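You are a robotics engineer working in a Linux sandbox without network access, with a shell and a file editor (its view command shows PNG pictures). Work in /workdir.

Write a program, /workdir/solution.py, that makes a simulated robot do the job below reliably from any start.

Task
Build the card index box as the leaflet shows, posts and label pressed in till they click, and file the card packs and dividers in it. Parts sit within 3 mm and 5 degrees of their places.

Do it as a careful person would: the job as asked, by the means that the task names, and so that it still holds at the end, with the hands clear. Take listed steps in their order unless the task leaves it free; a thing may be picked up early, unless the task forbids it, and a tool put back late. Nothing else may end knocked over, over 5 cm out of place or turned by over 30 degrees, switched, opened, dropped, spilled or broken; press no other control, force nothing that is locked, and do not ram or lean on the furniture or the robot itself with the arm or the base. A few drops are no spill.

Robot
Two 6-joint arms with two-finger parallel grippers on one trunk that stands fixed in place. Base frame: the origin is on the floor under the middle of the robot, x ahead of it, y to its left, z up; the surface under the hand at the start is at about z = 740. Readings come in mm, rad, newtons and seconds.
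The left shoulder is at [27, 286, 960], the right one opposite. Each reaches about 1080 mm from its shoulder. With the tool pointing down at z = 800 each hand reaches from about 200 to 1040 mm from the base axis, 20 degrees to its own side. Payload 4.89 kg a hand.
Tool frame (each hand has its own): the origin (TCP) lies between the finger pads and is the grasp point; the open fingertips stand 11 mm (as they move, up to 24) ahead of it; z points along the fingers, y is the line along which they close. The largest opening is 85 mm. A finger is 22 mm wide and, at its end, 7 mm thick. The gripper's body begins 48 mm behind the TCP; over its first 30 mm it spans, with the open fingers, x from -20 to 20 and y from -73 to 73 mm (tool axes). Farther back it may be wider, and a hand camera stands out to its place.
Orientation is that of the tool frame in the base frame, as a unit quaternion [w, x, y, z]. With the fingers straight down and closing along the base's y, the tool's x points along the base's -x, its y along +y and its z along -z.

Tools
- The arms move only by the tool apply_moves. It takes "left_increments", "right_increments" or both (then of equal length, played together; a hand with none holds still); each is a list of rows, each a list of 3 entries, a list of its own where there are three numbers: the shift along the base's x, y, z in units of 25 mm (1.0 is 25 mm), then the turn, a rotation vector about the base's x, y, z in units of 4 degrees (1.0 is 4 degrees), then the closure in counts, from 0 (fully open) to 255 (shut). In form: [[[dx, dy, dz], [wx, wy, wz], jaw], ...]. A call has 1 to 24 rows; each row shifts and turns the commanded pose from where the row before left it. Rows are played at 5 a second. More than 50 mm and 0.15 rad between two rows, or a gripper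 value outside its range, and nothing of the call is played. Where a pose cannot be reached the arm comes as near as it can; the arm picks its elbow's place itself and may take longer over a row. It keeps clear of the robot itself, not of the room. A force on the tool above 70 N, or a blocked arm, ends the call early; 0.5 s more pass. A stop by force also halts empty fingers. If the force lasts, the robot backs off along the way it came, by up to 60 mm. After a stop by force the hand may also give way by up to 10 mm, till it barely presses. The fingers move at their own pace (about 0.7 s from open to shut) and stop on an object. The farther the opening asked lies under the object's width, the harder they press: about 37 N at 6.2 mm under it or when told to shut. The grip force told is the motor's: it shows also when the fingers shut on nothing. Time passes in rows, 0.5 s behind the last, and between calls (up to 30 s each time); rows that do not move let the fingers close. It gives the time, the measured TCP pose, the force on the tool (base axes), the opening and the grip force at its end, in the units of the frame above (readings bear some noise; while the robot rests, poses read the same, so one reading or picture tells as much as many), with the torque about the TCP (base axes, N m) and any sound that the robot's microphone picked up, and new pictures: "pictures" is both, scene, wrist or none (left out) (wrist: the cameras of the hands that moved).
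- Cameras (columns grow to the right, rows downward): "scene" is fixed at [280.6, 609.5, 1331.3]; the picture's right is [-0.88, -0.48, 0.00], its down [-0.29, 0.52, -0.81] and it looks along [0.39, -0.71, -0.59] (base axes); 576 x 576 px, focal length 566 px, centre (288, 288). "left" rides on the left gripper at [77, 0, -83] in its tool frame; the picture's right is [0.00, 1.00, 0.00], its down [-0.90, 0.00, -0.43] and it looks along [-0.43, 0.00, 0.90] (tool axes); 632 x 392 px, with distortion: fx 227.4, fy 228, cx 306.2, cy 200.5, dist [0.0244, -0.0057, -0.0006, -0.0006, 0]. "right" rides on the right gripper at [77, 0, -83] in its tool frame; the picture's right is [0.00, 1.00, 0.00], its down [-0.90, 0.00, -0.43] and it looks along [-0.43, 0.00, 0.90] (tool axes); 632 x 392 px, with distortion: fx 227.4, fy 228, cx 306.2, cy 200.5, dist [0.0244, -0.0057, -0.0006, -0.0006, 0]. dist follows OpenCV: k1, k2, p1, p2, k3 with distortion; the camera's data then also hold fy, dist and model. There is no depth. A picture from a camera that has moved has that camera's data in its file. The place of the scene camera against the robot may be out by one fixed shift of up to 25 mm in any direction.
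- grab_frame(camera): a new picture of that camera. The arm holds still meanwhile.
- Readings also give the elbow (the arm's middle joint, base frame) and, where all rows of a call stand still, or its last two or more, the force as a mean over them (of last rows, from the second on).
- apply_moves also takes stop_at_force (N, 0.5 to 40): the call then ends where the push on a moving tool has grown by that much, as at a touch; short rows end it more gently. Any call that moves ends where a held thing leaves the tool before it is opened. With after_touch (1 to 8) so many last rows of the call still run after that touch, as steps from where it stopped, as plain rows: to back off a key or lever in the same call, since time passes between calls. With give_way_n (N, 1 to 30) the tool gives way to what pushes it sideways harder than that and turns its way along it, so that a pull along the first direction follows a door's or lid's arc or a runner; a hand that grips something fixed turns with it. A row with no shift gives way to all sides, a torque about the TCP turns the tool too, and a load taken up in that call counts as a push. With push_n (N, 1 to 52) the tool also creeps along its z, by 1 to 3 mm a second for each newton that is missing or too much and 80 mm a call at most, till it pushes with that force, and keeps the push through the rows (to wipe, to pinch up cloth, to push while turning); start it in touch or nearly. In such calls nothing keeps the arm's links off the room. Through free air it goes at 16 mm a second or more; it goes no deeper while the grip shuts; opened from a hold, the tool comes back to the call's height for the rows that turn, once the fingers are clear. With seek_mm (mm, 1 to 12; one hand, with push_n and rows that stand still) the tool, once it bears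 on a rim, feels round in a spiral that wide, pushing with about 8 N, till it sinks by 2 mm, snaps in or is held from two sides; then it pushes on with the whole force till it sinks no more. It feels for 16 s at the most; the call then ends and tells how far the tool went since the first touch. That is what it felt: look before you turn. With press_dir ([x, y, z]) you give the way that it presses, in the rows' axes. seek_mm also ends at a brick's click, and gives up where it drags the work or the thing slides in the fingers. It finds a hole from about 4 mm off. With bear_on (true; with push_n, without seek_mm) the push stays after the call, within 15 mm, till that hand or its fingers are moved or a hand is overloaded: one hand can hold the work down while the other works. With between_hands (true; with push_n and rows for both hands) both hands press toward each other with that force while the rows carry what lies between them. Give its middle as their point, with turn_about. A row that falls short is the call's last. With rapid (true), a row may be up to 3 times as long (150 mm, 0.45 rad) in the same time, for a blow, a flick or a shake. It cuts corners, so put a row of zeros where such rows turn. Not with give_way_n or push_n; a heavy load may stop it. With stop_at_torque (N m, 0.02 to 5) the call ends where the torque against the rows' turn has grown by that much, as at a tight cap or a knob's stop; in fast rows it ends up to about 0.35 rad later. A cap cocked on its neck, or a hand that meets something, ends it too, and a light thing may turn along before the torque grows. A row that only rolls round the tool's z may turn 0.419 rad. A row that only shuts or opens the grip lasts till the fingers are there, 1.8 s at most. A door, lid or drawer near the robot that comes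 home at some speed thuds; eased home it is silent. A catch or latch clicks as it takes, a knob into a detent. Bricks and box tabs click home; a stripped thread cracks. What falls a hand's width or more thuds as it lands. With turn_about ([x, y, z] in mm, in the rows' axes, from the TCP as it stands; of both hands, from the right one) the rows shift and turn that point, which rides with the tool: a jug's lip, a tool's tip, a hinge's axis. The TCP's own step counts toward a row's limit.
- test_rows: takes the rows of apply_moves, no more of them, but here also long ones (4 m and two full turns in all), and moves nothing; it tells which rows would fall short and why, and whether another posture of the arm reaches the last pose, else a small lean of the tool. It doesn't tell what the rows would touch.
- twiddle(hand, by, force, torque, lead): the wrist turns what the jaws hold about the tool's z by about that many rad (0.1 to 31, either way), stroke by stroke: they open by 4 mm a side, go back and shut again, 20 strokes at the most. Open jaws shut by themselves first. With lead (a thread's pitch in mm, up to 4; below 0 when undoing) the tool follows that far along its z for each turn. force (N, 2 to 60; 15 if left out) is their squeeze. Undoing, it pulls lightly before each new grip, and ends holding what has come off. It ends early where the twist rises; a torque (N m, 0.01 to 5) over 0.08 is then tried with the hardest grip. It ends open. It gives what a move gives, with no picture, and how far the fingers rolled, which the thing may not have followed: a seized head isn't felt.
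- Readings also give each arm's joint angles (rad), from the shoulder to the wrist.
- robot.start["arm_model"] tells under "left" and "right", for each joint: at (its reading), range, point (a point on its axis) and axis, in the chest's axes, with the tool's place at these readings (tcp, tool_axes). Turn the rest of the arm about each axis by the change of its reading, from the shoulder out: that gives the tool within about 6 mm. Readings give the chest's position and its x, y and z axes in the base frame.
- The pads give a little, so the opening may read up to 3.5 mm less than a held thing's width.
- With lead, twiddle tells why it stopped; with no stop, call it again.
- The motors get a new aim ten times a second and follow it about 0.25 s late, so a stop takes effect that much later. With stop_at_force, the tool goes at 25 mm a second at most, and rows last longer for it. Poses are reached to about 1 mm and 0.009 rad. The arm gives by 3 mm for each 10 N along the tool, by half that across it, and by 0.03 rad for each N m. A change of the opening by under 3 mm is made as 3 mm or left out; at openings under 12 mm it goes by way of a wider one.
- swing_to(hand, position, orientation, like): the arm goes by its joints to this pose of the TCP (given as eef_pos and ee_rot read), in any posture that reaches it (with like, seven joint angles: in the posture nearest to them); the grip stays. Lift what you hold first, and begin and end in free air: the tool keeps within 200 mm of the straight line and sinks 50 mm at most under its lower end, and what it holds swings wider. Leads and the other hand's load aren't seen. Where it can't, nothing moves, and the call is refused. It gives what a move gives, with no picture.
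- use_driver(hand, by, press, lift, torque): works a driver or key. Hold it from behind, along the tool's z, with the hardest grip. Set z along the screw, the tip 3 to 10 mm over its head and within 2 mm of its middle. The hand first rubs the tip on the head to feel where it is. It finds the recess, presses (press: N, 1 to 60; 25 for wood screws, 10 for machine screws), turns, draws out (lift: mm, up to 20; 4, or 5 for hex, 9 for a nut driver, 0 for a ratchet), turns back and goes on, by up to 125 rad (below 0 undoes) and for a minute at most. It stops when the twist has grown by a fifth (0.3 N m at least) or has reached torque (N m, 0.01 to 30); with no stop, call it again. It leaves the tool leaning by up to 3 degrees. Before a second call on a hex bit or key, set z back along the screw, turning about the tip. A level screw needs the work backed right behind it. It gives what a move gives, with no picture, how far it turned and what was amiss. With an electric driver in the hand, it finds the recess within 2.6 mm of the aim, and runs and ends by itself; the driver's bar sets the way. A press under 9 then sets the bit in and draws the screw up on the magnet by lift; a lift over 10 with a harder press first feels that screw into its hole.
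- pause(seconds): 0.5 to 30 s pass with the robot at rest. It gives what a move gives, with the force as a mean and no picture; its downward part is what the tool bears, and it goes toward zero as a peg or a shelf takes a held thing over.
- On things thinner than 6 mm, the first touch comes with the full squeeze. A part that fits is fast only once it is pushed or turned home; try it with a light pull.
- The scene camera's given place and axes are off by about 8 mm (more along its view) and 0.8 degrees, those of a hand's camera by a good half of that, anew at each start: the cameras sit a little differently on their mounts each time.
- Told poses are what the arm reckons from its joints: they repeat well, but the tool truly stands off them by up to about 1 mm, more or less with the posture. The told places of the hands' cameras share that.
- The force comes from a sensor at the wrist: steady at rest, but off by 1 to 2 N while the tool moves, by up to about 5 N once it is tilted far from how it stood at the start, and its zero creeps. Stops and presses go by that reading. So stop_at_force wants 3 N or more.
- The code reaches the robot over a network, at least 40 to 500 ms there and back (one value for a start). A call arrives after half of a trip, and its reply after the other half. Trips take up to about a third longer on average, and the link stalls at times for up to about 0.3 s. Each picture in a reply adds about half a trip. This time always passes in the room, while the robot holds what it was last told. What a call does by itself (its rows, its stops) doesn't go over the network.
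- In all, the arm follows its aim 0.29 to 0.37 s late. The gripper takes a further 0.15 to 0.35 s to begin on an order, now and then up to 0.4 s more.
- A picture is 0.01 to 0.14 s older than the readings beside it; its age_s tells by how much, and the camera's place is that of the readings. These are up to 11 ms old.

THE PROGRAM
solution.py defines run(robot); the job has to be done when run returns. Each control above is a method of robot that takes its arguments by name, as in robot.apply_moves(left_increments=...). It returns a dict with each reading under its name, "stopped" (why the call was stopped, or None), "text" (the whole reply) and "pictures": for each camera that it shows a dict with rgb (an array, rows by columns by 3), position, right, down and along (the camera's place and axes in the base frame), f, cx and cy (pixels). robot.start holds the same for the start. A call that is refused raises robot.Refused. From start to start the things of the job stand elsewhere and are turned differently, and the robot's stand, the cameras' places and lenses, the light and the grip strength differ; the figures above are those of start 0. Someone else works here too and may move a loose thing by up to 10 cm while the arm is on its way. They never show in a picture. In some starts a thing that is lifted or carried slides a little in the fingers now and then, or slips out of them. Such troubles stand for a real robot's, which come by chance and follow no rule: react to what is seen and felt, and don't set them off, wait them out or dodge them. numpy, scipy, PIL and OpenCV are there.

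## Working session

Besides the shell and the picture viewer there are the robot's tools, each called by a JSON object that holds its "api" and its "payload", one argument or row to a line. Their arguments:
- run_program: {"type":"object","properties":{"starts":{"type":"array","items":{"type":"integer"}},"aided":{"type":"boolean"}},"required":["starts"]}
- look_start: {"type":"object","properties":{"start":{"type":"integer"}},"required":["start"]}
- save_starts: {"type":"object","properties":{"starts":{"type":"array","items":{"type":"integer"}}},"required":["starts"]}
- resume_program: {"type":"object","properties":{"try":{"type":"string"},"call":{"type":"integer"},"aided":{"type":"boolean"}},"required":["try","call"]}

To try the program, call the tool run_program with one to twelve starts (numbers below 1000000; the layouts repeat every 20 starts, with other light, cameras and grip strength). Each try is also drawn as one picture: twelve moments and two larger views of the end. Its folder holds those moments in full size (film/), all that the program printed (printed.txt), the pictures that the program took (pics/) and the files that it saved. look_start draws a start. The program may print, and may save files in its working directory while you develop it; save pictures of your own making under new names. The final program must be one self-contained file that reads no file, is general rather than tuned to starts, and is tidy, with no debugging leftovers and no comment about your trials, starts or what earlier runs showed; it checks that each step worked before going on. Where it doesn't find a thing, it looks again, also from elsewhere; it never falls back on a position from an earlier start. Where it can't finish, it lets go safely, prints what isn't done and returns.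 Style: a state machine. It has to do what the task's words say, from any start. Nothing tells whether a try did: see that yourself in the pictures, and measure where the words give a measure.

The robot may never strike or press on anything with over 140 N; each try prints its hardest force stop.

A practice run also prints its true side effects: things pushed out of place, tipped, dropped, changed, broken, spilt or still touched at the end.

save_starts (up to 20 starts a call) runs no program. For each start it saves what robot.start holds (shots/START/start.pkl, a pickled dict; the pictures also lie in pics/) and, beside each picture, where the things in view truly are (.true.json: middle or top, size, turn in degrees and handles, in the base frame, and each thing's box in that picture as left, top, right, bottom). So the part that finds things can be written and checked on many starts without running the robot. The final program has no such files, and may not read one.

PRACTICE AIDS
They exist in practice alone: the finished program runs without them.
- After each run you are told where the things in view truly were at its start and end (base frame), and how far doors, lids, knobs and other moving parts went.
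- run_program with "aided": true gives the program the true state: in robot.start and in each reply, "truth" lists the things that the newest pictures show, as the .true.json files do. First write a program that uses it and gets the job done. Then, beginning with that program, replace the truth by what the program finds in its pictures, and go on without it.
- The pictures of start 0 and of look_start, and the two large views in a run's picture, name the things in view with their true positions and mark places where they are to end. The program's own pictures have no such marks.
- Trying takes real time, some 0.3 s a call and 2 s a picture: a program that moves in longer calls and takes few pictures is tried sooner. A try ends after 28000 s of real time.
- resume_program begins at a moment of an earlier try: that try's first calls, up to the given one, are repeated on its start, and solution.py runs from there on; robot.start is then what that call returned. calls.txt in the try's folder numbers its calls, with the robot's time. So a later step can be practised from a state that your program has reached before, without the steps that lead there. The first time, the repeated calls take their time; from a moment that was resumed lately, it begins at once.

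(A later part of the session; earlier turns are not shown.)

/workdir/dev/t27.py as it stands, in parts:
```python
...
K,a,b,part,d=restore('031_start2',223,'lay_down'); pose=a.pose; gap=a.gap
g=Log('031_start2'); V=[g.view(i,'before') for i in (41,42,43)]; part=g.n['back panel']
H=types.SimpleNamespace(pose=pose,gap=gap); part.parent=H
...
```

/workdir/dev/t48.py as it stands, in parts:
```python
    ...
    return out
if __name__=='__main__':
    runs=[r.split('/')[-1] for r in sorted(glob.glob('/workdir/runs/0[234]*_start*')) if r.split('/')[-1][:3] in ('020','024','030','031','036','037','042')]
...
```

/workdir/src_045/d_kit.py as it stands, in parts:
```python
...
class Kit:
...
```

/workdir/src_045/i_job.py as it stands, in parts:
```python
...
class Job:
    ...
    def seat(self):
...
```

{"api": "run_program", "payload": {
  "starts": [206,208,211,215,217,218,219,223,226,227,236]
}}

```text
start 206: the program ran to its end; ended at 1712 s after 763 calls; force stops 0; side effects: none; picture: runs/045_start206/film.png
truly, at the start (base frame, mm): index box base middle [614.0, 23.0, 748.0], turned -155.0 degrees; long box panel middle [480.0, 255.0, 775.0], turned -90.0 degrees; short box panel middle [522.0, 255.0, 775.0], turned -90.0 degrees; long box panel middle [564.0, 255.0, 775.0], turned -90.0 degrees; short box panel middle [606.0, 255.0, 775.0], turned -90.0 degrees; red divider middle [645.0, 255.0, 795.0], turned -90.0 degrees; blue divider middle [687.0, 255.0, 795.0], turned -90.0 degrees; green divider middle [729.0, 255.0, 795.0], turned -90.0 degrees; pink card pack middle [716.0, -190.0, 784.0], turned -78.0 degrees; blue card pack middle [662.0, -202.0, 784.0], turned -78.0 degrees; green card pack middle [680.0, -320.0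, 778.0], turned -3.0 degrees; grooved corner post middle [532.0, -162.0, 780.0], turned -78.0 degrees; grooved corner post middle [542.0, -205.0, 780.0], turned -78.0 degrees; grooved corner post middle [551.0, -248.0, 780.0], turned -78.0 degrees; grooved corner post middle [560.0, -291.0, 780.0], turned -78.0 degrees; brass label holder middle [489.0, -238.0, 763.0], turned -78.0 degrees
truly, at the end (base frame, mm): index box base middle [615.0, 24.0, 748.0], turned -155.0 degrees; long box panel middle [644.0, -39.0, 785.0], turned -155.0 degrees; short box panel middle [686.0, 49.0, 785.0], turned -65.0 degrees; long box panel middle [592.0, 74.0, 785.0], turned -155.0 degrees; short box panel middle [550.0, -14.0, 785.0], turned 115.0 degrees; red divider middle [597.0, 63.0, 797.0], turned -155.0 degrees; blue divider middle [612.0, 29.0, 797.0], turned -155.0 degrees; green divider middle [627.0, -3.0, 797.0], turned -155.0 degrees; pink card pack middle [604.0, 47.0, 790.0], turned -155.0 degrees; blue card pack middle [619.0, 14.0, 790.0], turned -155.0 degrees; green card pack middle [634.0, -18.0, 790.0], turned 25.0 degrees; grooved corner post middle [712.0, -7.0, 782.0], turned -155.0 degrees; grooved corner post middle [576.0, -70.0, 782.0], turned -155.0 degrees; grooved corner post middle [659.0, 106.0, 782.0], turned -155.0 degrees; grooved corner post middle [524.0, 42.0, 782.0], turned -155.0 degrees; brass label holder middle [583.0, 92.0, 765.0], turned -155.0 degrees
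The box is built and filled.

start 208: the program ran to its end; ended at 1270 s after 659 calls; force stops 0; side effects: none; picture: runs/045_start208/film.png
truly, at the start (base frame, mm): index box base middle [628.0, 9.0, 748.0], turned -101.0 degrees; long box panel middle [543.0, 258.0, 775.0], turned -90.0 degrees; short box panel middle [585.0, 258.0, 775.0], turned -90.0 degrees; long box panel middle [627.0, 258.0, 775.0], turned -90.0 degrees; short box panel middle [669.0, 258.0, 775.0], turned -90.0 degrees; red divider middle [707.0, 258.0, 795.0], turned -90.0 degrees; blue divider middle [750.0, 258.0, 795.0], turned -90.0 degrees; green divider middle [792.0, 258.0, 795.0], turned -90.0 degrees; pink card pack middle [769.0, -215.0, 784.0], turned -90.0 degrees; blue card pack middle [713.0, -215.0, 784.0], turned -90.0 degrees; green card pack middle [657.0, -215.0, 784.0], turned -90.0 degrees; grooved corner post middle [595.0, -149.0, 780.0], turned -90.0 degrees; grooved corner post middle [595.0, -193.0, 780.0], turned -90.0 degrees; grooved corner post middle [595.0, -237.0, 780.0], turned -90.0 degrees; grooved corner post middle [595.0, -281.0, 780.0], turned -90.0 degrees; brass label holder middle [537.0, -215.0, 763.0], turned -90.0 degrees
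truly, at the end (base frame, mm): index box base middle [627.0, 10.0, 748.0], turned -101.0 degrees; long box panel middle [695.0, -4.0, 785.0], turned -101.0 degrees; short box panel middle [648.0, 82.0, 785.0], turned -11.0 degrees; long box panel middle [574.0, 20.0, 785.0], turned -101.0 degrees; short box panel middle [620.0, -65.0, 785.0], turned 169.0 degrees; red divider middle [585.0, 19.0, 797.0], turned -101.0 degrees; blue divider middle [621.0, 11.0, 797.0], turned -101.0 degrees; green divider middle [655.0, 4.0, 797.0], turned -101.0 degrees; pink card pack middle [603.0, 16.0, 790.0], turned -101.0 degrees; blue card pack middle [638.0, 9.0, 790.0], turned -101.0 degrees; green card pack middle [673.0, 2.0, 790.0], turned -101.0 degrees; grooved corner post middle [709.0, 70.0, 782.0], turned -101.0 degrees; grooved corner post middle [681.0, -77.0, 782.0], turned -101.0 degrees; grooved corner post middle [587.0, 94.0, 782.0], turned -101.0 degrees; grooved corner post middle [559.0, -53.0, 782.0], turned -101.0 degrees; brass label holder middle [554.0, 24.0, 765.0], turned -101.0 degrees
The box is built and filled.

start 211: the program ran to its end; ended at 1649 s after 748 calls; force stops 0; side effects: none; picture: runs/045_start211/film.png
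truly, at the start (base frame, mm): index box base middle [669.0, 14.0, 748.0], turned 178.0 degrees; long box panel middle [530.0, 255.0, 775.0], turned -90.0 degrees; short box panel middle [572.0, 255.0, 775.0], turned -90.0 degrees; long box panel middle [614.0, 255.0, 775.0], turned -90.0 degrees; short box panel middle [656.0, 255.0, 775.0], turned -90.0 degrees; red divider middle [695.0, 255.0, 795.0], turned -90.0 degrees; blue divider middle [737.0, 255.0, 795.0], turned -90.0 degrees; green divider middle [779.0, 255.0, 795.0], turned -90.0 degrees; pink card pack middle [769.0, -215.0, 784.0], turned -90.0 degrees; blue card pack middle [713.0, -215.0, 784.0], turned -90.0 degrees; green card pack middle [657.0, -215.0, 784.0], turned -90.0 degrees; grooved corner post middle [595.0, -149.0, 780.0], turned -90.0 degrees; grooved corner post middle [595.0, -193.0, 780.0], turned -90.0 degrees; grooved corner post middle [595.0, -237.0, 780.0], turned -90.0 degrees; grooved corner post middle [595.0, -281.0, 780.0], turned -90.0 degrees; brass label holder middle [537.0, -215.0, 763.0], turned -90.0 degrees
truly, at the end (base frame, mm): index box base middle [671.0, 13.0, 748.0], turned 178.0 degrees; long box panel middle [669.0, -56.0, 785.0], turned 178.0 degrees; short box panel middle [746.0, 3.0, 785.0], turned -92.0 degrees; long box panel middle [673.0, 67.0, 785.0], turned 178.0 degrees; short box panel middle [596.0, 8.0, 785.0], turned 88.0 degrees; red divider middle [673.0, 56.0, 797.0], turned 178.0 degrees; blue divider middle [671.0, 20.0, 797.0], turned 178.0 degrees; green divider middle [670.0, -17.0, 797.0], turned 178.0 degrees; pink card pack middle [672.0, 38.0, 790.0], turned 178.0 degrees; blue card pack middle [670.0, 2.0, 790.0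], turned 178.0 degrees; green card pack middle [669.0, -34.0, 790.0], turned 178.0 degrees; grooved corner post middle [744.0, -59.0, 782.0], turned 178.0 degrees; grooved corner post middle [594.0, -54.0, 782.0], turned 178.0 degrees; grooved corner post middle [748.0, 65.0, 782.0], turned 178.0 degrees; grooved corner post middle [598.0, 70.0, 782.0], turned 178.0 degrees; brass label holder middle [674.0, 88.0, 765.0], turned 178.0 degrees
The box is built and filled.

start 215: the program ran to its end; ended at 1537 s after 702 calls; force stops 0; side effects: none; picture: runs/045_start215/film.png
truly, at the start (base frame, mm): index box base middle [662.0, 2.0, 748.0], turned 159.0 degrees; long box panel middle [536.0, 255.0, 775.0], turned -88.0 degrees; short box panel middle [578.0, 257.0, 775.0], turned -88.0 degrees; long box panel middle [620.0, 258.0, 775.0], turned -88.0 degrees; short box panel middle [662.0, 259.0, 775.0], turned -88.0 degrees; red divider middle [701.0, 260.0, 795.0], turned -88.0 degrees; blue divider middle [743.0, 262.0, 795.0], turned -88.0 degrees; green divider middle [785.0, 263.0, 795.0], turned -88.0 degrees; pink card pack middle [769.0, -215.0, 784.0], turned -90.0 degrees; blue card pack middle [713.0, -215.0, 784.0], turned -90.0 degrees; green card pack middle [657.0, -215.0, 784.0], turned -90.0 degrees; grooved corner post middle [595.0, -149.0, 780.0], turned -90.0 degrees; grooved corner post middle [595.0, -193.0, 780.0], turned -90.0 degrees; grooved corner post middle [595.0, -237.0, 780.0], turned -90.0 degrees; grooved corner post middle [595.0, -281.0, 780.0], turned -90.0 degrees; brass label holder middle [537.0, -215.0, 763.0], turned -90.0 degrees
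truly, at the end (base frame, mm): index box base middle [665.0, 0.0, 748.0], turned 159.0 degrees; long box panel middle [640.0, -65.0, 785.0], turned 159.0 degrees; short box panel middle [732.0, -34.0, 785.0], turned -111.0 degrees; long box panel middle [684.0, 51.0, 785.0], turned 159.0 degrees; short box panel middle [592.0, 20.0, 785.0], turned 69.0 degrees; red divider middle [680.0, 39.0, 797.0], turned 159.0 degrees; blue divider middle [667.0, 7.0, 797.0], turned 159.0 degrees; green divider middle [654.0, -28.0, 797.0], turned 159.0 degrees; pink card pack middle [674.0, 23.0, 790.0], turned 159.0 degrees; blue card pack middle [661.0, -11.0, 790.0], turned 159.0 degrees; green card pack middle [648.0, -44.0, 790.0], turned 159.0 degrees; grooved corner post middle [710.0, -92.0, 782.0], turned 159.0 degrees; grooved corner post middle [570.0, -38.0, 782.0], turned 159.0 degrees; grooved corner post middle [754.0, 24.0, 782.0], turned 159.0 degrees; grooved corner post middle [614.0, 78.0, 782.0], turned 159.0 degrees; brass label holder middle [691.0, 70.0, 765.0], turned 159.0 degrees
The box is built and filled.

start 217: the program ran to its end; ended at 1292 s after 622 calls; force stops 0; side effects: none; picture: runs/045_start217/film.png
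truly, at the start (base frame, mm): index box base middle [556.0, -52.0, 748.0], turned -8.0 degrees; long box panel middle [480.0, 205.0, 775.0], turned -90.0 degrees; short box panel middle [522.0, 205.0, 775.0], turned -90.0 degrees; long box panel middle [564.0, 205.0, 775.0], turned -90.0 degrees; short box panel middle [606.0, 205.0, 775.0], turned -90.0 degrees; red divider middle [645.0, 205.0, 795.0], turned -90.0 degrees; blue divider middle [687.0, 205.0, 795.0], turned -90.0 degrees; green divider middle [729.0, 205.0, 795.0], turned -90.0 degrees; pink card pack middle [719.0, -265.0, 784.0], turned -90.0 degrees; blue card pack middle [663.0, -265.0, 784.0], turned -90.0 degrees; green card pack middle [640.0, -371.0, 778.0], turned 175.0 degrees; grooved corner post middle [545.0, -199.0, 780.0], turned -90.0 degrees; grooved corner post middle [545.0, -243.0, 780.0], turned -90.0 degrees; grooved corner post middle [545.0, -287.0, 780.0], turned -90.0 degrees; grooved corner post middle [545.0, -331.0, 780.0], turned -90.0 degrees; brass label holder middle [487.0, -265.0, 763.0], turned -90.0 degrees
truly, at the end (base frame, mm): index box base middle [557.0, -54.0, 748.0], turned -9.0 degrees; long box panel middle [567.0, 15.0, 785.0], turned -9.0 degrees; short box panel middle [483.0, -35.0, 785.0], turned 82.0 degrees; long box panel middle [548.0, -108.0, 785.0], turned -8.0 degrees; short box panel middle [632.0, -57.0, 785.0], turned -99.0 degrees; red divider middle [550.0, -97.0, 797.0], turned -9.0 degrees; blue divider middle [556.0, -61.0, 797.0], turned -9.0 degrees; green divider middle [561.0, -25.0, 797.0], turned -9.0 degrees; pink card pack middle [554.0, -79.0, 790.0], turned -9.0 degrees; blue card pack middle [558.0, -43.0,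 790.0], turned -9.0 degrees; green card pack middle [564.0, -7.0, 790.0], turned 171.0 degrees; grooved corner post middle [493.0, 26.0, 782.0], turned -9.0 degrees; grooved corner post middle [641.0, 4.0, 782.0], turned -9.0 degrees; grooved corner post middle [474.0, -97.0, 782.0], turned -8.0 degrees; grooved corner post middle [623.0, -119.0, 782.0], turned -8.0 degrees; brass label holder middle [546.0, -128.0, 765.0], turned -8.0 degrees
The box is built and filled.

start 218: the program ran to its end; ended at 1328 s after 661 calls; force stops 0; side effects: none; picture: runs/045_start218/film.png
truly, at the start (base frame, mm): index box base middle [610.0, 23.0, 748.0], turned -7.0 degrees; long box panel middle [537.0, 259.0, 775.0], turned -91.0 degrees; short box panel middle [579.0, 259.0, 775.0], turned -91.0 degrees; long box panel middle [621.0, 258.0, 775.0], turned -91.0 degrees; short box panel middle [663.0, 258.0, 775.0], turned -91.0 degrees; red divider middle [701.0, 257.0, 795.0], turned -91.0 degrees; blue divider middle [743.0, 257.0, 795.0], turned -91.0 degrees; green divider middle [785.0, 256.0, 795.0], turned -91.0 degrees; pink card pack middle [771.0, -225.0, 784.0], turned -93.0 degrees; blue card pack middle [715.0, -222.0, 784.0], turned -93.0 degrees; green card pack middle [659.0, -219.0, 784.0], turned -93.0 degrees; grooved corner post middle [601.0, -151.0, 780.0], turned -93.0 degrees; grooved corner post middle [599.0, -195.0, 780.0], turned -93.0 degrees; grooved corner post middle [597.0, -238.0, 780.0], turned -93.0 degrees; grooved corner post middle [594.0, -282.0, 780.0], turned -93.0 degrees; brass label holder middle [540.0, -214.0, 763.0], turned -93.0 degrees
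truly, at the end (base frame, mm): index box base middle [610.0, 23.0, 748.0], turned -8.0 degrees; long box panel middle [618.0, 91.0, 785.0], turned -7.0 degrees; short box panel middle [537.0, 40.0, 785.0], turned 82.0 degrees; long box panel middle [602.0, -31.0, 785.0], turned -8.0 degrees; short box panel middle [685.0, 20.0, 785.0], turned -98.0 degrees; red divider middle [603.0, -20.0, 797.0], turned -8.0 degrees; blue divider middle [609.0, 15.0, 797.0], turned -8.0 degrees; green divider middle [613.0, 52.0, 797.0], turned -8.0 degrees; pink card pack middle [606.0, -2.0, 790.0], turned -8.0 degrees; blue card pack middle [610.0, 34.0, 790.0], turned -8.0 degrees; green card pack middle [616.0, 69.0, 790.0], turned -8.0 degrees; grooved corner post middle [544.0, 101.0, 782.0], turned -7.0 degrees; grooved corner post middle [693.0, 82.0, 782.0], turned -8.0 degrees; grooved corner post middle [528.0, -21.0, 782.0], turned -8.0 degrees; grooved corner post middle [677.0, -41.0, 782.0], turned -8.0 degrees; brass label holder middle [600.0, -51.0, 765.0], turned -7.0 degrees
The box is built and filled.

start 219: the program ran to its end; ended at 1936 s after 767 calls; force stops 0; side effects: none; picture: runs/045_start219/film.png
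truly, at the start (base frame, mm): index box base middle [732.0, -54.0, 748.0], turned -166.0 degrees; long box panel middle [630.0, 205.0, 775.0], turned -90.0 degrees; short box panel middle [672.0, 205.0, 775.0], turned -90.0 degrees; long box panel middle [714.0, 205.0, 775.0], turned -90.0 degrees; short box panel middle [756.0, 205.0, 775.0], turned -90.0 degrees; red divider middle [795.0, 205.0, 795.0], turned -90.0 degrees; blue divider middle [837.0, 205.0, 795.0], turned -90.0 degrees; green divider middle [879.0, 205.0, 795.0], turned -90.0 degrees; pink card pack middle [869.0, -265.0, 784.0], turned -90.0 degrees; blue card pack middle [813.0, -265.0, 784.0], turned -90.0 degrees; green card pack middle [757.0, -265.0, 784.0], turned -90.0 degrees; grooved corner post middle [695.0, -199.0, 780.0], turned -90.0 degrees; grooved corner post middle [695.0, -243.0, 780.0], turned -90.0 degrees; grooved corner post middle [695.0, -287.0, 780.0], turned -90.0 degrees; grooved corner post middle [695.0, -331.0, 780.0], turned -90.0 degrees; brass label holder middle [637.0, -265.0, 763.0], turned -90.0 degrees
truly, at the end (base frame, mm): index box base middle [733.0, -54.0, 748.0], turned -166.0 degrees; long box panel middle [750.0, -121.0, 785.0], turned -166.0 degrees; short box panel middle [808.0, -43.0, 785.0], turned -76.0 degrees; long box panel middle [720.0, -1.0, 785.0], turned -166.0 degrees; short box panel middle [663.0, -80.0, 785.0], turned 104.0 degrees; red divider middle [837.0, 159.0, 759.0], turned -101.0 degrees; blue divider middle [732.0, -51.0, 797.0], turned -166.0 degrees; green divider middle [741.0, -86.0, 797.0], turned -166.0 degrees; pink card pack middle [727.0, -30.0, 790.0], turned -166.0 degrees; blue card pack middle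 [735.0, -65.0, 790.0], turned -166.0 degrees; green card pack middle [744.0, -100.0, 790.0], turned -166.0 degrees; grooved corner post middle [823.0, -103.0, 782.0], turned -166.0 degrees; grooved corner post middle [677.0, -140.0, 782.0], turned -166.0 degrees; grooved corner post middle [792.0, 17.0, 782.0], turned -166.0 degrees; grooved corner post middle [647.0, -20.0, 782.0], turned -166.0 degrees; brass label holder middle [715.0, 18.0, 765.0], turned -166.0 degrees
Cannot go on: too many attempts at the red divider.
Not done, or not confirmed: green pack, green divider, blue pack, blue divider, pink pack, red divider.

start 223: the program ran to its end; ended at 1623 s after 678 calls; force stops 0; side effects: none; picture: runs/045_start223/film.png
truly, at the start (base frame, mm): index box base middle [655.0, 27.0, 748.0], turned -140.0 degrees; long box panel middle [530.0, 255.0, 775.0], turned -90.0 degrees; short box panel middle [572.0, 255.0, 775.0], turned -90.0 degrees; long box panel middle [614.0, 255.0, 775.0], turned -90.0 degrees; short box panel middle [656.0, 255.0, 775.0], turned -90.0 degrees; red divider middle [695.0, 255.0, 795.0], turned -90.0 degrees; blue divider middle [737.0, 255.0, 795.0], turned -90.0 degrees; green divider middle [779.0, 255.0, 795.0], turned -90.0 degrees; pink card pack middle [769.0, -215.0, 784.0], turned -90.0 degrees; blue card pack middle [776.0, -312.0, 778.0], turned -180.0 degrees; green card pack middle [657.0, -215.0, 784.0], turned -90.0 degrees; grooved corner post middle [595.0, -149.0, 780.0], turned -90.0 degrees; grooved corner post middle [595.0, -193.0, 780.0], turned -90.0 degrees; grooved corner post middle [595.0, -237.0, 780.0], turned -90.0 degrees; grooved corner post middle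 [595.0, -281.0, 780.0], turned -90.0 degrees; brass label holder middle [537.0, -215.0, 763.0], turned -90.0 degrees
truly, at the end (base frame, mm): index box base middle [656.0, 27.0, 748.0], turned -140.0 degrees; long box panel middle [700.0, -27.0, 785.0], turned -140.0 degrees; short box panel middle [718.0, 69.0, 785.0], turned -50.0 degrees; long box panel middle [621.0, 69.0, 785.0], turned -140.0 degrees; short box panel middle [603.0, -27.0, 785.0], turned 130.0 degrees; red divider middle [628.0, 60.0, 797.0], turned -140.0 degrees; blue divider middle [650.0, 32.0, 797.0], turned -140.0 degrees; green divider middle [674.0, 4.0, 797.0], turned -140.0 degrees; pink card pack middle [640.0, 46.0, 790.0], turned -140.0 degrees; blue card pack middle [662.0, 18.0, 790.0], turned -140.0 degrees; green card pack middle [686.0, -9.0, 790.0], turned -140.0 degrees; grooved corner post middle [758.0, 21.0, 782.0], turned -140.0 degrees; grooved corner post middle [642.0, -75.0, 782.0], turned -140.0 degrees; grooved corner post middle [678.0, 117.0, 782.0], turned -140.0 degrees; grooved corner post middle [563.0, 21.0, 782.0], turned -141.0 degrees; brass label holder middle [608.0, 84.0, 765.0], turned -140.0 degrees
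The box is built and filled.

start 226: the program ran to its end; ended at 1239 s after 550 calls; force stops 0; side effects: none; picture: runs/045_start226/film.png
truly, at the start (base frame, mm): index box base middle [614.0, 23.0, 748.0], turned -155.0 degrees; long box panel middle [480.0, 255.0, 775.0], turned -90.0 degrees; short box panel middle [522.0, 255.0, 775.0], turned -90.0 degrees; long box panel middle [564.0, 255.0, 775.0], turned -90.0 degrees; short box panel middle [606.0, 255.0, 775.0], turned -90.0 degrees; red divider middle [645.0, 255.0, 795.0], turned -90.0 degrees; blue divider middle [687.0, 255.0, 795.0], turned -90.0 degrees; green divider middle [729.0, 255.0, 795.0], turned -90.0 degrees; pink card pack middle [716.0, -190.0, 784.0], turned -78.0 degrees; blue card pack middle [662.0, -202.0, 784.0], turned -78.0 degrees; green card pack middle [680.0, -320.0, 778.0], turned -3.0 degrees; grooved corner post middle [532.0, -162.0, 780.0], turned -78.0 degrees; grooved corner post middle [542.0, -205.0, 780.0], turned -78.0 degrees; grooved corner post middle [551.0, -248.0, 780.0], turned -78.0 degrees; grooved corner post middle [560.0, -291.0, 780.0], turned -78.0 degrees; brass label holder middle [489.0, -238.0, 763.0], turned -78.0 degrees
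truly, at the end (base frame, mm): index box base middle [614.0, 22.0, 748.0], turned -154.0 degrees; long box panel middle [645.0, -41.0, 785.0], turned -154.0 degrees; short box panel middle [685.0, 48.0, 785.0], turned -64.0 degrees; long box panel middle [591.0, 71.0, 785.0], turned -154.0 degrees; short box panel middle [550.0, -18.0, 785.0], turned 116.0 degrees; red divider middle [597.0, 60.0, 797.0], turned -154.0 degrees; blue divider middle [611.0, 27.0, 797.0], turned -154.0 degrees; green divider middle [627.0, -5.0, 797.0], turned -154.0 degrees; pink card pack middle [603.0, 44.0, 790.0], turned -154.0 degrees; blue card pack middle [619.0, 12.0, 790.0], turned -154.0 degrees; green card pack middle [635.0, -20.0, 790.0], turned 26.0 degrees; grooved corner post middle [712.0, -8.0, 782.0], turned -154.0 degrees; grooved corner post middle [578.0, -73.0, 782.0], turned -154.0 degrees; grooved corner post middle [658.0, 104.0, 782.0], turned -154.0 degrees; grooved corner post middle [523.0, 38.0, 782.0], turned -154.0 degrees; brass label holder middle [582.0, 89.0, 765.0], turned -154.0 degrees
The box is built and filled.

start 227: the program ran to its end; ended at 1355 s after 617 calls; force stops 0; side effects: none; picture: runs/045_start227/film.png
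truly, at the start (base frame, mm): index box base middle [717.0, -81.0, 748.0], turned -117.0 degrees; long box panel middle [580.0, 155.0, 775.0], turned -90.0 degrees; short box panel middle [622.0, 155.0, 775.0], turned -90.0 degrees; long box panel middle [664.0, 155.0, 775.0], turned -90.0 degrees; short box panel middle [706.0, 155.0, 775.0], turned -90.0 degrees; red divider middle [745.0, 155.0, 795.0], turned -90.0 degrees; blue divider middle [787.0, 155.0, 795.0], turned -90.0 degrees; green divider middle [829.0, 155.0, 795.0], turned -90.0 degrees; pink card pack middle [819.0, -315.0, 784.0], turned -90.0 degrees; blue card pack middle [763.0, -315.0, 784.0], turned -90.0 degrees; green card pack middle [707.0, -315.0, 784.0], turned -90.0 degrees; grooved corner post middle [645.0, -249.0, 780.0], turned -90.0 degrees; grooved corner post middle [645.0, -293.0, 780.0], turned -90.0 degrees; grooved corner post middle [645.0, -337.0, 780.0], turned -90.0 degrees; grooved corner post middle [645.0, -381.0, 780.0], turned -90.0 degrees; brass label holder middle [587.0, -315.0, 763.0], turned -90.0 degrees
truly, at the end (base frame, mm): index box base middle [716.0, -81.0, 748.0], turned -117.0 degrees; long box panel middle [778.0, -112.0, 785.0], turned -118.0 degrees; short box panel middle [757.0, -18.0, 785.0], turned -28.0 degrees; long box panel middle [668.0, -55.0, 785.0], turned -117.0 degrees; short box panel middle [688.0, -150.0, 785.0], turned 153.0 degrees; red divider middle [679.0, -61.0, 797.0], turned -118.0 degrees; blue divider middle [710.0, -78.0, 797.0], turned -118.0 degrees; green divider middle [742.0, -95.0, 797.0], turned -118.0 degrees; pink card pack middle [694.0, -69.0, 790.0], turned -118.0 degrees; blue card pack middle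 [726.0, -85.0, 790.0], turned -117.0 degrees; green card pack middle [758.0, -102.0, 790.0], turned -117.0 degrees; grooved corner post middle [812.0, -46.0, 782.0], turned -117.0 degrees; grooved corner post middle [743.0, -179.0, 782.0], turned -117.0 degrees; grooved corner post middle [702.0, 11.0, 782.0], turned -117.0 degrees; grooved corner post middle [633.0, -122.0, 782.0], turned -117.0 degrees; brass label holder middle [650.0, -46.0, 765.0], turned -118.0 degrees
The box is built and filled.

start 236: the program ran to its end; ended at 1421 s after 692 calls; force stops 0; side effects: none; picture: runs/045_start236/film.png
truly, at the start (base frame, mm): index box base middle [665.0, 18.0, 748.0], turned -88.0 degrees; long box panel middle [530.0, 255.0, 775.0], turned -90.0 degrees; short box panel middle [572.0, 255.0, 775.0], turned -90.0 degrees; long box panel middle [614.0, 255.0, 775.0], turned -90.0 degrees; short box panel middle [656.0, 255.0, 775.0], turned -90.0 degrees; red divider middle [695.0, 255.0, 795.0], turned -90.0 degrees; blue divider middle [737.0, 255.0, 795.0], turned -90.0 degrees; green divider middle [779.0, 255.0, 795.0], turned -90.0 degrees; pink card pack middle [769.0, -215.0, 784.0], turned -90.0 degrees; blue card pack middle [675.0, -320.0, 778.0], turned -178.0 degrees; green card pack middle [657.0, -215.0, 784.0], turned -90.0 degrees; grooved corner post middle [595.0, -149.0, 780.0], turned -90.0 degrees; grooved corner post middle [595.0, -193.0, 780.0], turned -90.0 degrees; grooved corner post middle [595.0, -237.0, 780.0], turned -90.0 degrees; grooved corner post middle [595.0, -281.0, 780.0], turned -90.0 degrees; brass label holder middle [537.0, -215.0, 763.0], turned -90.0 degrees
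truly, at the end (base frame, mm): index box base middle [666.0, 17.0, 748.0], turned -89.0 degrees; long box panel middle [736.0, 19.0, 785.0], turned -89.0 degrees; short box panel middle [672.0, 92.0, 785.0], turned 1.0 degrees; long box panel middle [612.0, 16.0, 785.0], turned -89.0 degrees; short box panel middle [675.0, -58.0, 785.0], turned -179.0 degrees; red divider middle [623.0, 17.0, 797.0], turned -89.0 degrees; blue divider middle [659.0, 17.0, 797.0], turned -89.0 degrees; green divider middle [695.0, 17.0, 797.0], turned -89.0 degrees; pink card pack middle [642.0, 16.0, 790.0], turned -89.0 degrees; blue card pack middle [678.0, 17.0, 790.0], turned -89.0 degrees; green card pack middle [713.0, 17.0, 790.0], turned -89.0 degrees; grooved corner post middle [734.0, 94.0, 782.0], turned -89.0 degrees; grooved corner post middle [737.0, -56.0, 782.0], turned -89.0 degrees; grooved corner post middle [610.0, 91.0, 782.0], turned -88.0 degrees; grooved corner post middle [613.0, -59.0, 782.0], turned -89.0 degrees; brass label holder middle [592.0, 16.0, 765.0], turned -89.0 degrees
The box is built and filled.
```

```bash
cd /workdir/dev; cat > ends.py <<'EOF'
import numpy as np
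from lib import Kit
# order: base, back, left, front, right panels, red, blue, green dividers, pink, blue, green packs, posts 1-4, label
E={
206:"615 24 748 -155;644 -39 785 -155;686 49 785 -65;592 74 785 -155;550 -14 785 115;597 63 797 -155;612 29 797 -155;627 -3 797 -155;604 47 790 -155;619 14 790 -155;634 -18 790 25;712 -7 782 -155;576 -70 782 -155;659 106 782 -155;524 42 782 -155;583 92 765 -155",
208:"627 10 748 -101;695 -4 785 -101;648 82 785 -11;574 20 785 -101;620 -65 785 169;585 19 797 -101;621 11 797 -101;655 4 797 -101;603 16 790 -101;638 9 790 -101;673 2 790 -101;709 70 782 -101;681 -77 782 -101;587 94 782 -101;559 -53 782 -101;554 24 765 -101",
211:"671 13 748 178;669 -56 785 178;746 3 785 -92;673 67 785 178;596 8 785 88;673 56 797 178;671 20 797 178;670 -17 797 178;672 38 790 178;670 2 790 178;669 -34 790 178;744 -59 782 178;594 -54 782 178;748 65 782 178;598 70 782 178;674 88 765 178",
215:"665 0 748 159;640 -65 785 159;732 -34 785 -111;684 51 785 159;592 20 785 69;680 39 797 159;667 7 797 159;654 -28 797 159;674 23 790 159;661 -11 790 159;648 -44 790 159;710 -92 782 159;570 -38 782 159;754 24 782 159;614 78 782 159;691 70 765 159",
217:"557 -54 748 -9;567 15 785 -9;483 -35 785 82;548 -108 785 -8;632 -57 785 -99;550 -97 797 -9;556 -61 797 -9;561 -25 797 -9;554 -79 790 -9;558 -43 790 -9;564 -7 790 171;493 26 782 -9;641 4 782 -9;474 -97 782 -8;623 -119 782 -8;546 -128 765 -8",
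218:"610 23 748 -8;618 91 785 -7;537 40 785 82;602 -31 785 -8;685 20 785 -98;603 -20 797 -8;609 15 797 -8;613 52 797 -8;606 -2 790 -8;610 34 790 -8;616 69 790 -8;544 101 782 -7;693 82 782 -8;528 -21 782 -8;677 -41 782 -8;600 -51 765 -7",
219:"733 -54 748 -166;750 -121 785 -166;808 -43 785 -76;720 -1 785 -166;663 -80 785 104;837 159 759 -101;732 -51 797 -166;741 -86 797 -166;727 -30 790 -166;735 -65 790 -166;744 -100 790 -166;823 -103 782 -166;677 -140 782 -166;792 17 782 -166;647 -20 782 -166;715 18 765 -166",
223:"656 27 748 -140;700 -27 785 -140;718 69 785 -50;621 69 785 -140;603 -27 785 130;628 60 797 -140;650 32 797 -140;674 4 797 -140;640 46 790 -140;662 18 790 -140;686 -9 790 -140;758 21 782 -140;642 -75 782 -140;678 117 782 -140;563 21 782 -141;608 84 765 -140",
226:"614 22 748 -154;645 -41 785 -154;685 48 785 -64;591 71 785 -154;550 -18 785 116;597 60 797 -154;611 27 797 -154;627 -5 797 -154;603 44 790 -154;619 12 790 -154;635 -20 790 26;712 -8 782 -154;578 -73 782 -154;658 104 782 -154;523 38 782 -154;582 89 765 -154",
227:"716 -81 748 -117;778 -112 785 -118;757 -18 785 -28;668 -55 785 -117;688 -150 785 153;679 -61 797 -118;710 -78 797 -118;742 -95 797 -118;694 -69 790 -118;726 -85 790 -117;758 -102 790 -117;812 -46 782 -117;743 -179 782 -117;702 11 782 -117;633 -122 782 -117;650 -46 765 -118",
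236:"666 17 748 -89;736 19 785 -89;672 92 785 1;612 16 785 -89;675 -58 785 -179;623 17 797 -89;659 17 797 -89;695 17 797 -89;642 16 790 -89;678 17 790 -89;713 17 790 -89;734 94 782 -89;737 -56 782 -89;610 91 782 -88;613 -59 782 -89;592 16 765 -89"}
N=['back panel','left panel','front panel','right panel','red divider','blue divider','green divider','pink pack','blue pack','green pack','post 1','post 2','post 3','post 4','label holder']
P={p.name:p for p in Kit().parts}
def report(E):
  for k,s in E.items():
    A=np.array([r.split() for r in s.split(';')],float); t=np.radians(A[0,3]); R=np.array([[np.cos(t),-np.sin(t)],[np.sin(t),np.cos(t)]])
    out=[]
    for n,a in zip(N,A[1:]):
        p=P[n]; d=np.r_[(a[:2]-A[0,:2])@R-p.seat[:2,3],a[2]-740-p.seat[2,3]-p.shape.size[2]/2]
        yaw=(a[3]-A[0,3]-np.degrees(np.arctan2(p.seat[1,0],p.seat[0,0]))+90)%180-90
        out.append((round(float(np.linalg.norm(d)),1),n,abs(round(float(yaw)))))
    print(k,'worst',sorted(out,reverse=True)[:3],'max yaw',max(o[2] for o in out))
if __name__=='__main__': report(E)
EOF
python3 ends.py; cd ..; ls runs/045_start219/pics | grep png | tail -72 | tr '\n' ' '; ls runs/045_start219/film
```

```text
206 worst [(1.5, 'green pack', 0), (1.2, 'post 3', 0), (1.0, 'blue divider', 0)] max yaw 0
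208 worst [(1.3, 'pink pack', 0), (1.2, 'green pack', 0), (1.2, 'blue pack', 0)] max yaw 0
211 worst [(0.7, 'red divider', 0), (0.7, 'blue pack', 0), (0.7, 'back panel', 0)] max yaw 0
215 worst [(0.9, 'blue divider', 0), (0.8, 'red divider', 0), (0.8, 'label holder', 0)] max yaw 0
217 worst [(1.4, 'post 2', 0), (1.3, 'right panel', 0), (1.1, 'pink pack', 0)] max yaw 1
218 worst [(2.0, 'post 1', 1), (1.9, 'back panel', 1), (1.6, 'blue pack', 0)] max yaw 1
219 worst [(209.7, 'red divider', 65), (3.5, 'green divider', 0), (3.5, 'blue divider', 0)] max yaw 65
223 worst [(1.8, 'blue divider', 0), (1.4, 'post 2', 0), (1.4, 'blue pack', 0)] max yaw 1
226 worst [(1.7, 'red divider', 0), (1.0, 'post 2', 0), (0.9, 'front panel', 0)] max yaw 0
227 worst [(1.4, 'right panel', 0), (1.4, 'front panel', 0), (1.2, 'red divider', 1)] max yaw 1
236 worst [(1.0, 'green pack', 0), (0.9, 'back panel', 0), (0.8, 'red divider', 0)] max yaw 1
440_right.png 444_right.png 450_right.png 453_left.png 460_left.png 465_left.png 480_left.png 484_left.png 500_left.png 503_left.png 506_right.png 513_right.png 520_right.png 529_right.png 534_right.png 538_left.png 549_left.png 551_left.png 553_left.png 555_left.png 571_left.png 573_left.png 575_left.png 577_left.png 592_left.png 594_left.png 596_left.png 598_left.png 613_left.png 615_left.png 617_left.png 619_left.png 633_left.png 635_left.png 637_left.png 639_left.png 655_left.png 657_left.png 659_left.png 661_left.png 674_left.png 676_left.png 678_left.png 680_left.png 693_left.png 695_left.png 697_left.png 699_left.png 712_left.png 714_left.png 716_left.png 719_left.png 731_left.png 733_left.png 735_left.png 737_left.png 751_left.png 753_left.png 755_left.png 757_left.png 771_left.png 773_left.png 775_left.png 777_left.png 791_left.png 793_left.png 795_left.png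 797_left.png 812_left.png 814_left.png 816_left.png 818_left.png 00_0s.png
01_50s.png
02_101s.png
03_151s.png
04_264s.png
05_413s.png
06_643s.png
07_837s.png
08_1047s.png
09_1251s.png
10_1543s.png
11_1936s.png
```

View /workdir/runs/045_start219/film.png

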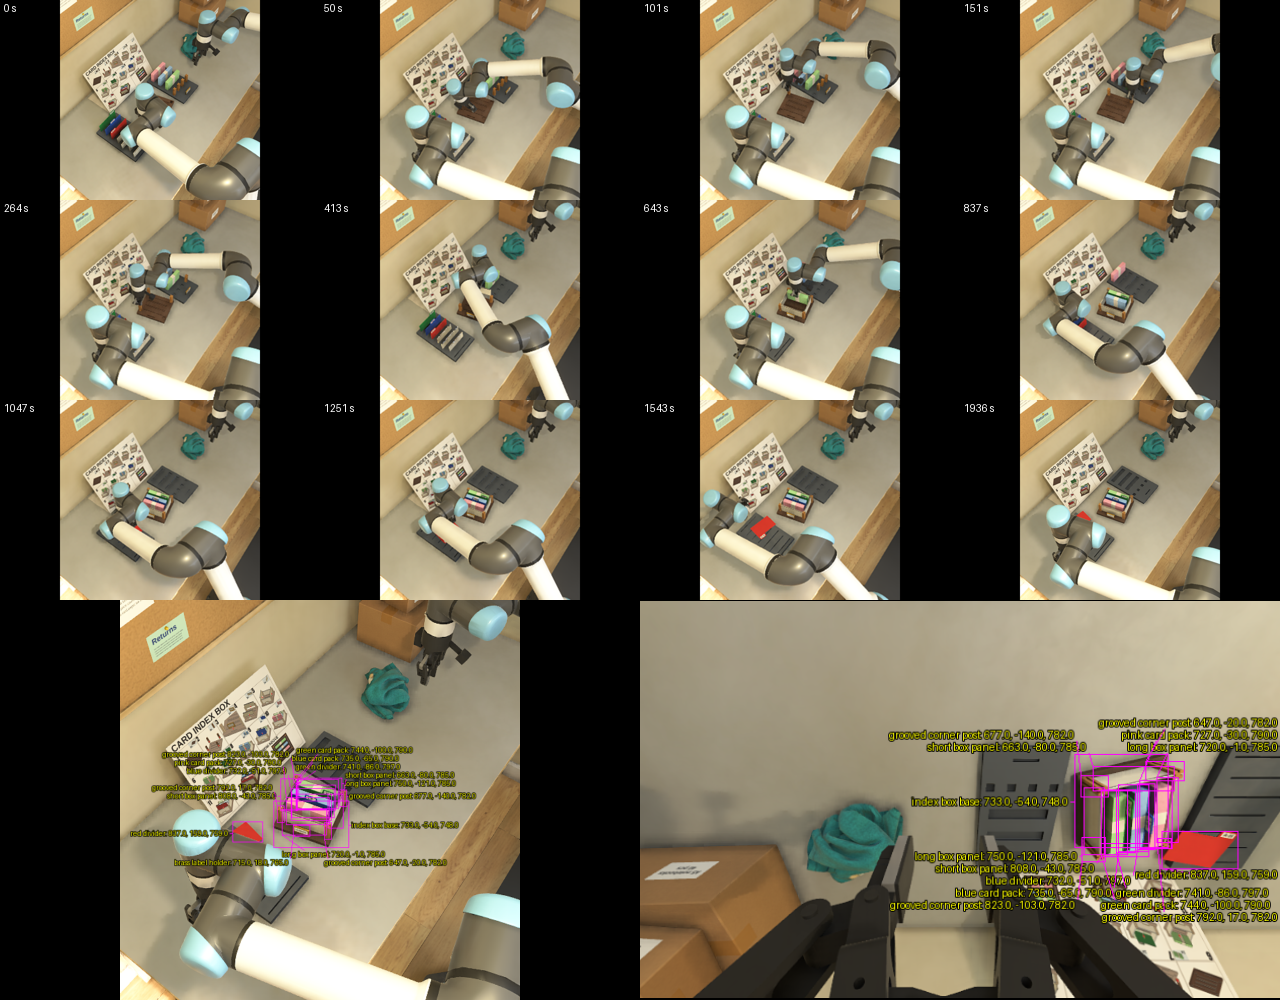

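```bash
cd /workdir; python3 - <<'EOF'
import cv2,numpy as np
d='runs/045_start219/pics/'
N=[538,551,573,594,615,635,657,676,695,714,733,753,773,793,814]
def im(n):
    a=cv2.imread(d+'%d_left.png'%n)[:300,100:520]; a=np.ascontiguousarray(a); cv2.putText(a,str(n),(5,20),0,.7,(0,255,255),2); return a
a=[im(n) for n in N]+[np.zeros((300,420,3),np.uint8)]
cv2.imwrite('/tmp/v219.png',np.vstack([np.hstack(a[i:i+4]) for i in range(0,16,4)]))
EOF
awk '{d=$2-p; p=$2; if($1>=455) printf "%d:%.1f ", $1, d}' runs/045_start219/calls.txt
```

```text
455:1.7 456:2.5 457:2.1 458:1.4 459:3.9 460:0.9 461:3.5 462:2.3 463:2.4 464:1.0 465:4.7 466:1.0 467:0.9 468:1.6 469:1.1 470:1.1 471:1.0 472:1.1 473:1.1 474:2.8 475:1.4 476:0.9 477:1.9 478:1.9 479:1.4 480:2.7 481:0.9 482:4.9 483:4.1 484:0.8 485:1.6 486:2.4 487:1.9 488:1.5 489:2.1 490:1.7 491:1.8 492:1.7 493:1.1 494:3.8 495:0.9 496:1.6 497:0.9 498:1.5 499:0.8 500:2.3 501:0.9 502:34.3 503:1.3 504:5.0 505:0.8 506:0.9 507:0.9 508:2.2 509:0.9 510:1.9 511:1.6 512:2.7 513:1.7 514:1.0 515:4.1 516:0.9 517:1.5 518:0.8 519:1.7 520:0.9 521:2.2 522:0.9 523:34.3 524:1.3 525:4.9 526:0.9 527:0.9 528:2.2 529:0.9 530:1.9 531:1.6 532:2.9 533:1.7 534:1.1 535:4.1 536:0.9 537:1.5 538:0.9 539:1.5 540:0.8 541:2.1 542:0.9 543:34.3 544:1.3 545:4.9 546:0.9 547:0.9 548:2.2 549:0.9 550:2.5 551:1.6 552:2.8 553:1.6 554:1.1 555:4.1 556:0.9 557:1.7 558:0.8 559:1.8 560:0.9 561:2.2 562:0.9 563:34.3 564:1.2 565:5.0 566:0.9 567:0.8 568:2.6 569:0.8 570:1.6 571:1.7 572:1.7 573:1.1 574:4.1 575:0.9 576:1.5 577:0.8 578:1.7 579:0.8 580:2.3 581:0.8 582:34.3 583:1.3 584:5.0 585:0.8 586:0.9 587:0.9 588:0.8 589:2.3 590:0.9 591:2.3 592:1.7 593:1.6 594:1.1 595:4.1 596:0.8 597:1.5 598:0.9 599:1.5 600:0.9 601:2.9 602:1.8 603:34.3 604:1.2 605:5.0 606:0.9 607:2.2 608:0.9 609:2.4 610:1.6 611:1.7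 612:1.1 613:4.2 614:0.9 615:1.5 616:0.9 617:1.5 618:0.8 619:2.1 620:0.9 621:34.3 622:1.3 623:5.0 624:0.8 625:2.3 626:0.8 627:2.5 628:1.7 629:1.6 630:1.1 631:4.3 632:0.8 633:1.5 634:0.9 635:1.5 636:0.8 637:2.2 638:0.8 639:34.3 640:1.3 641:5.0 642:0.9 643:0.8 644:2.3 645:0.8 646:2.3 647:1.6 648:1.7 649:1.1 650:4.2 651:0.9 652:1.5 653:0.9 654:1.5 655:0.8 656:3.0 657:1.7 658:34.3 659:1.3 660:5.0 661:0.8 662:2.3 663:0.9 664:2.4 665:1.7 666:1.6 667:1.1 668:4.4 669:0.8 670:1.5 671:0.9 672:1.5 673:1.0 674:2.2 675:0.9 676:34.3 677:1.3 678:4.9 679:0.9 680:2.6 681:0.8 682:1.9 683:1.7 684:2.7 685:1.7 686:1.1 687:4.2 688:0.9 689:1.5 690:0.9 691:1.5 692:0.8 693:2.1 694:0.9 695:34.3 696:1.3 697:5.0 698:0.8 699:2.5 700:0.9 701:2.1 702:1.0 703:1.7 704:1.6 705:1.1 706:4.3 707:0.8 708:1.5 709:0.9 710:1.6 711:0.9 712:2.3 713:0.8 714:34.3 715:1.3 716:5.0 717:0.8 718:0.9 719:0.9 720:2.2 721:0.9 722:2.4 723:1.6 724:1.7 725:1.0 726:4.5 727:0.9 728:1.5 729:0.8 730:2.4 731:1.7 732:2.3 733:0.9 734:34.3 735:1.3 736:4.9 737:0.9 738:0.9 739:2.2 740:0.9 741:2.1 742:1.0 743:1.7 744:1.7 745:1.0 746:4.5 747:0.9 748:1.5 749:0.9 750:1.7 751:0.8 752:2.3 753:0.8 754:34.3 755:1.3 756:5.0 757:0.8 758:2.3 759:0.9 760:2.5 761:2.9 762:1.7 763:4.3 764:1.6 765:1.1 766:0.9 767:0.8 
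```

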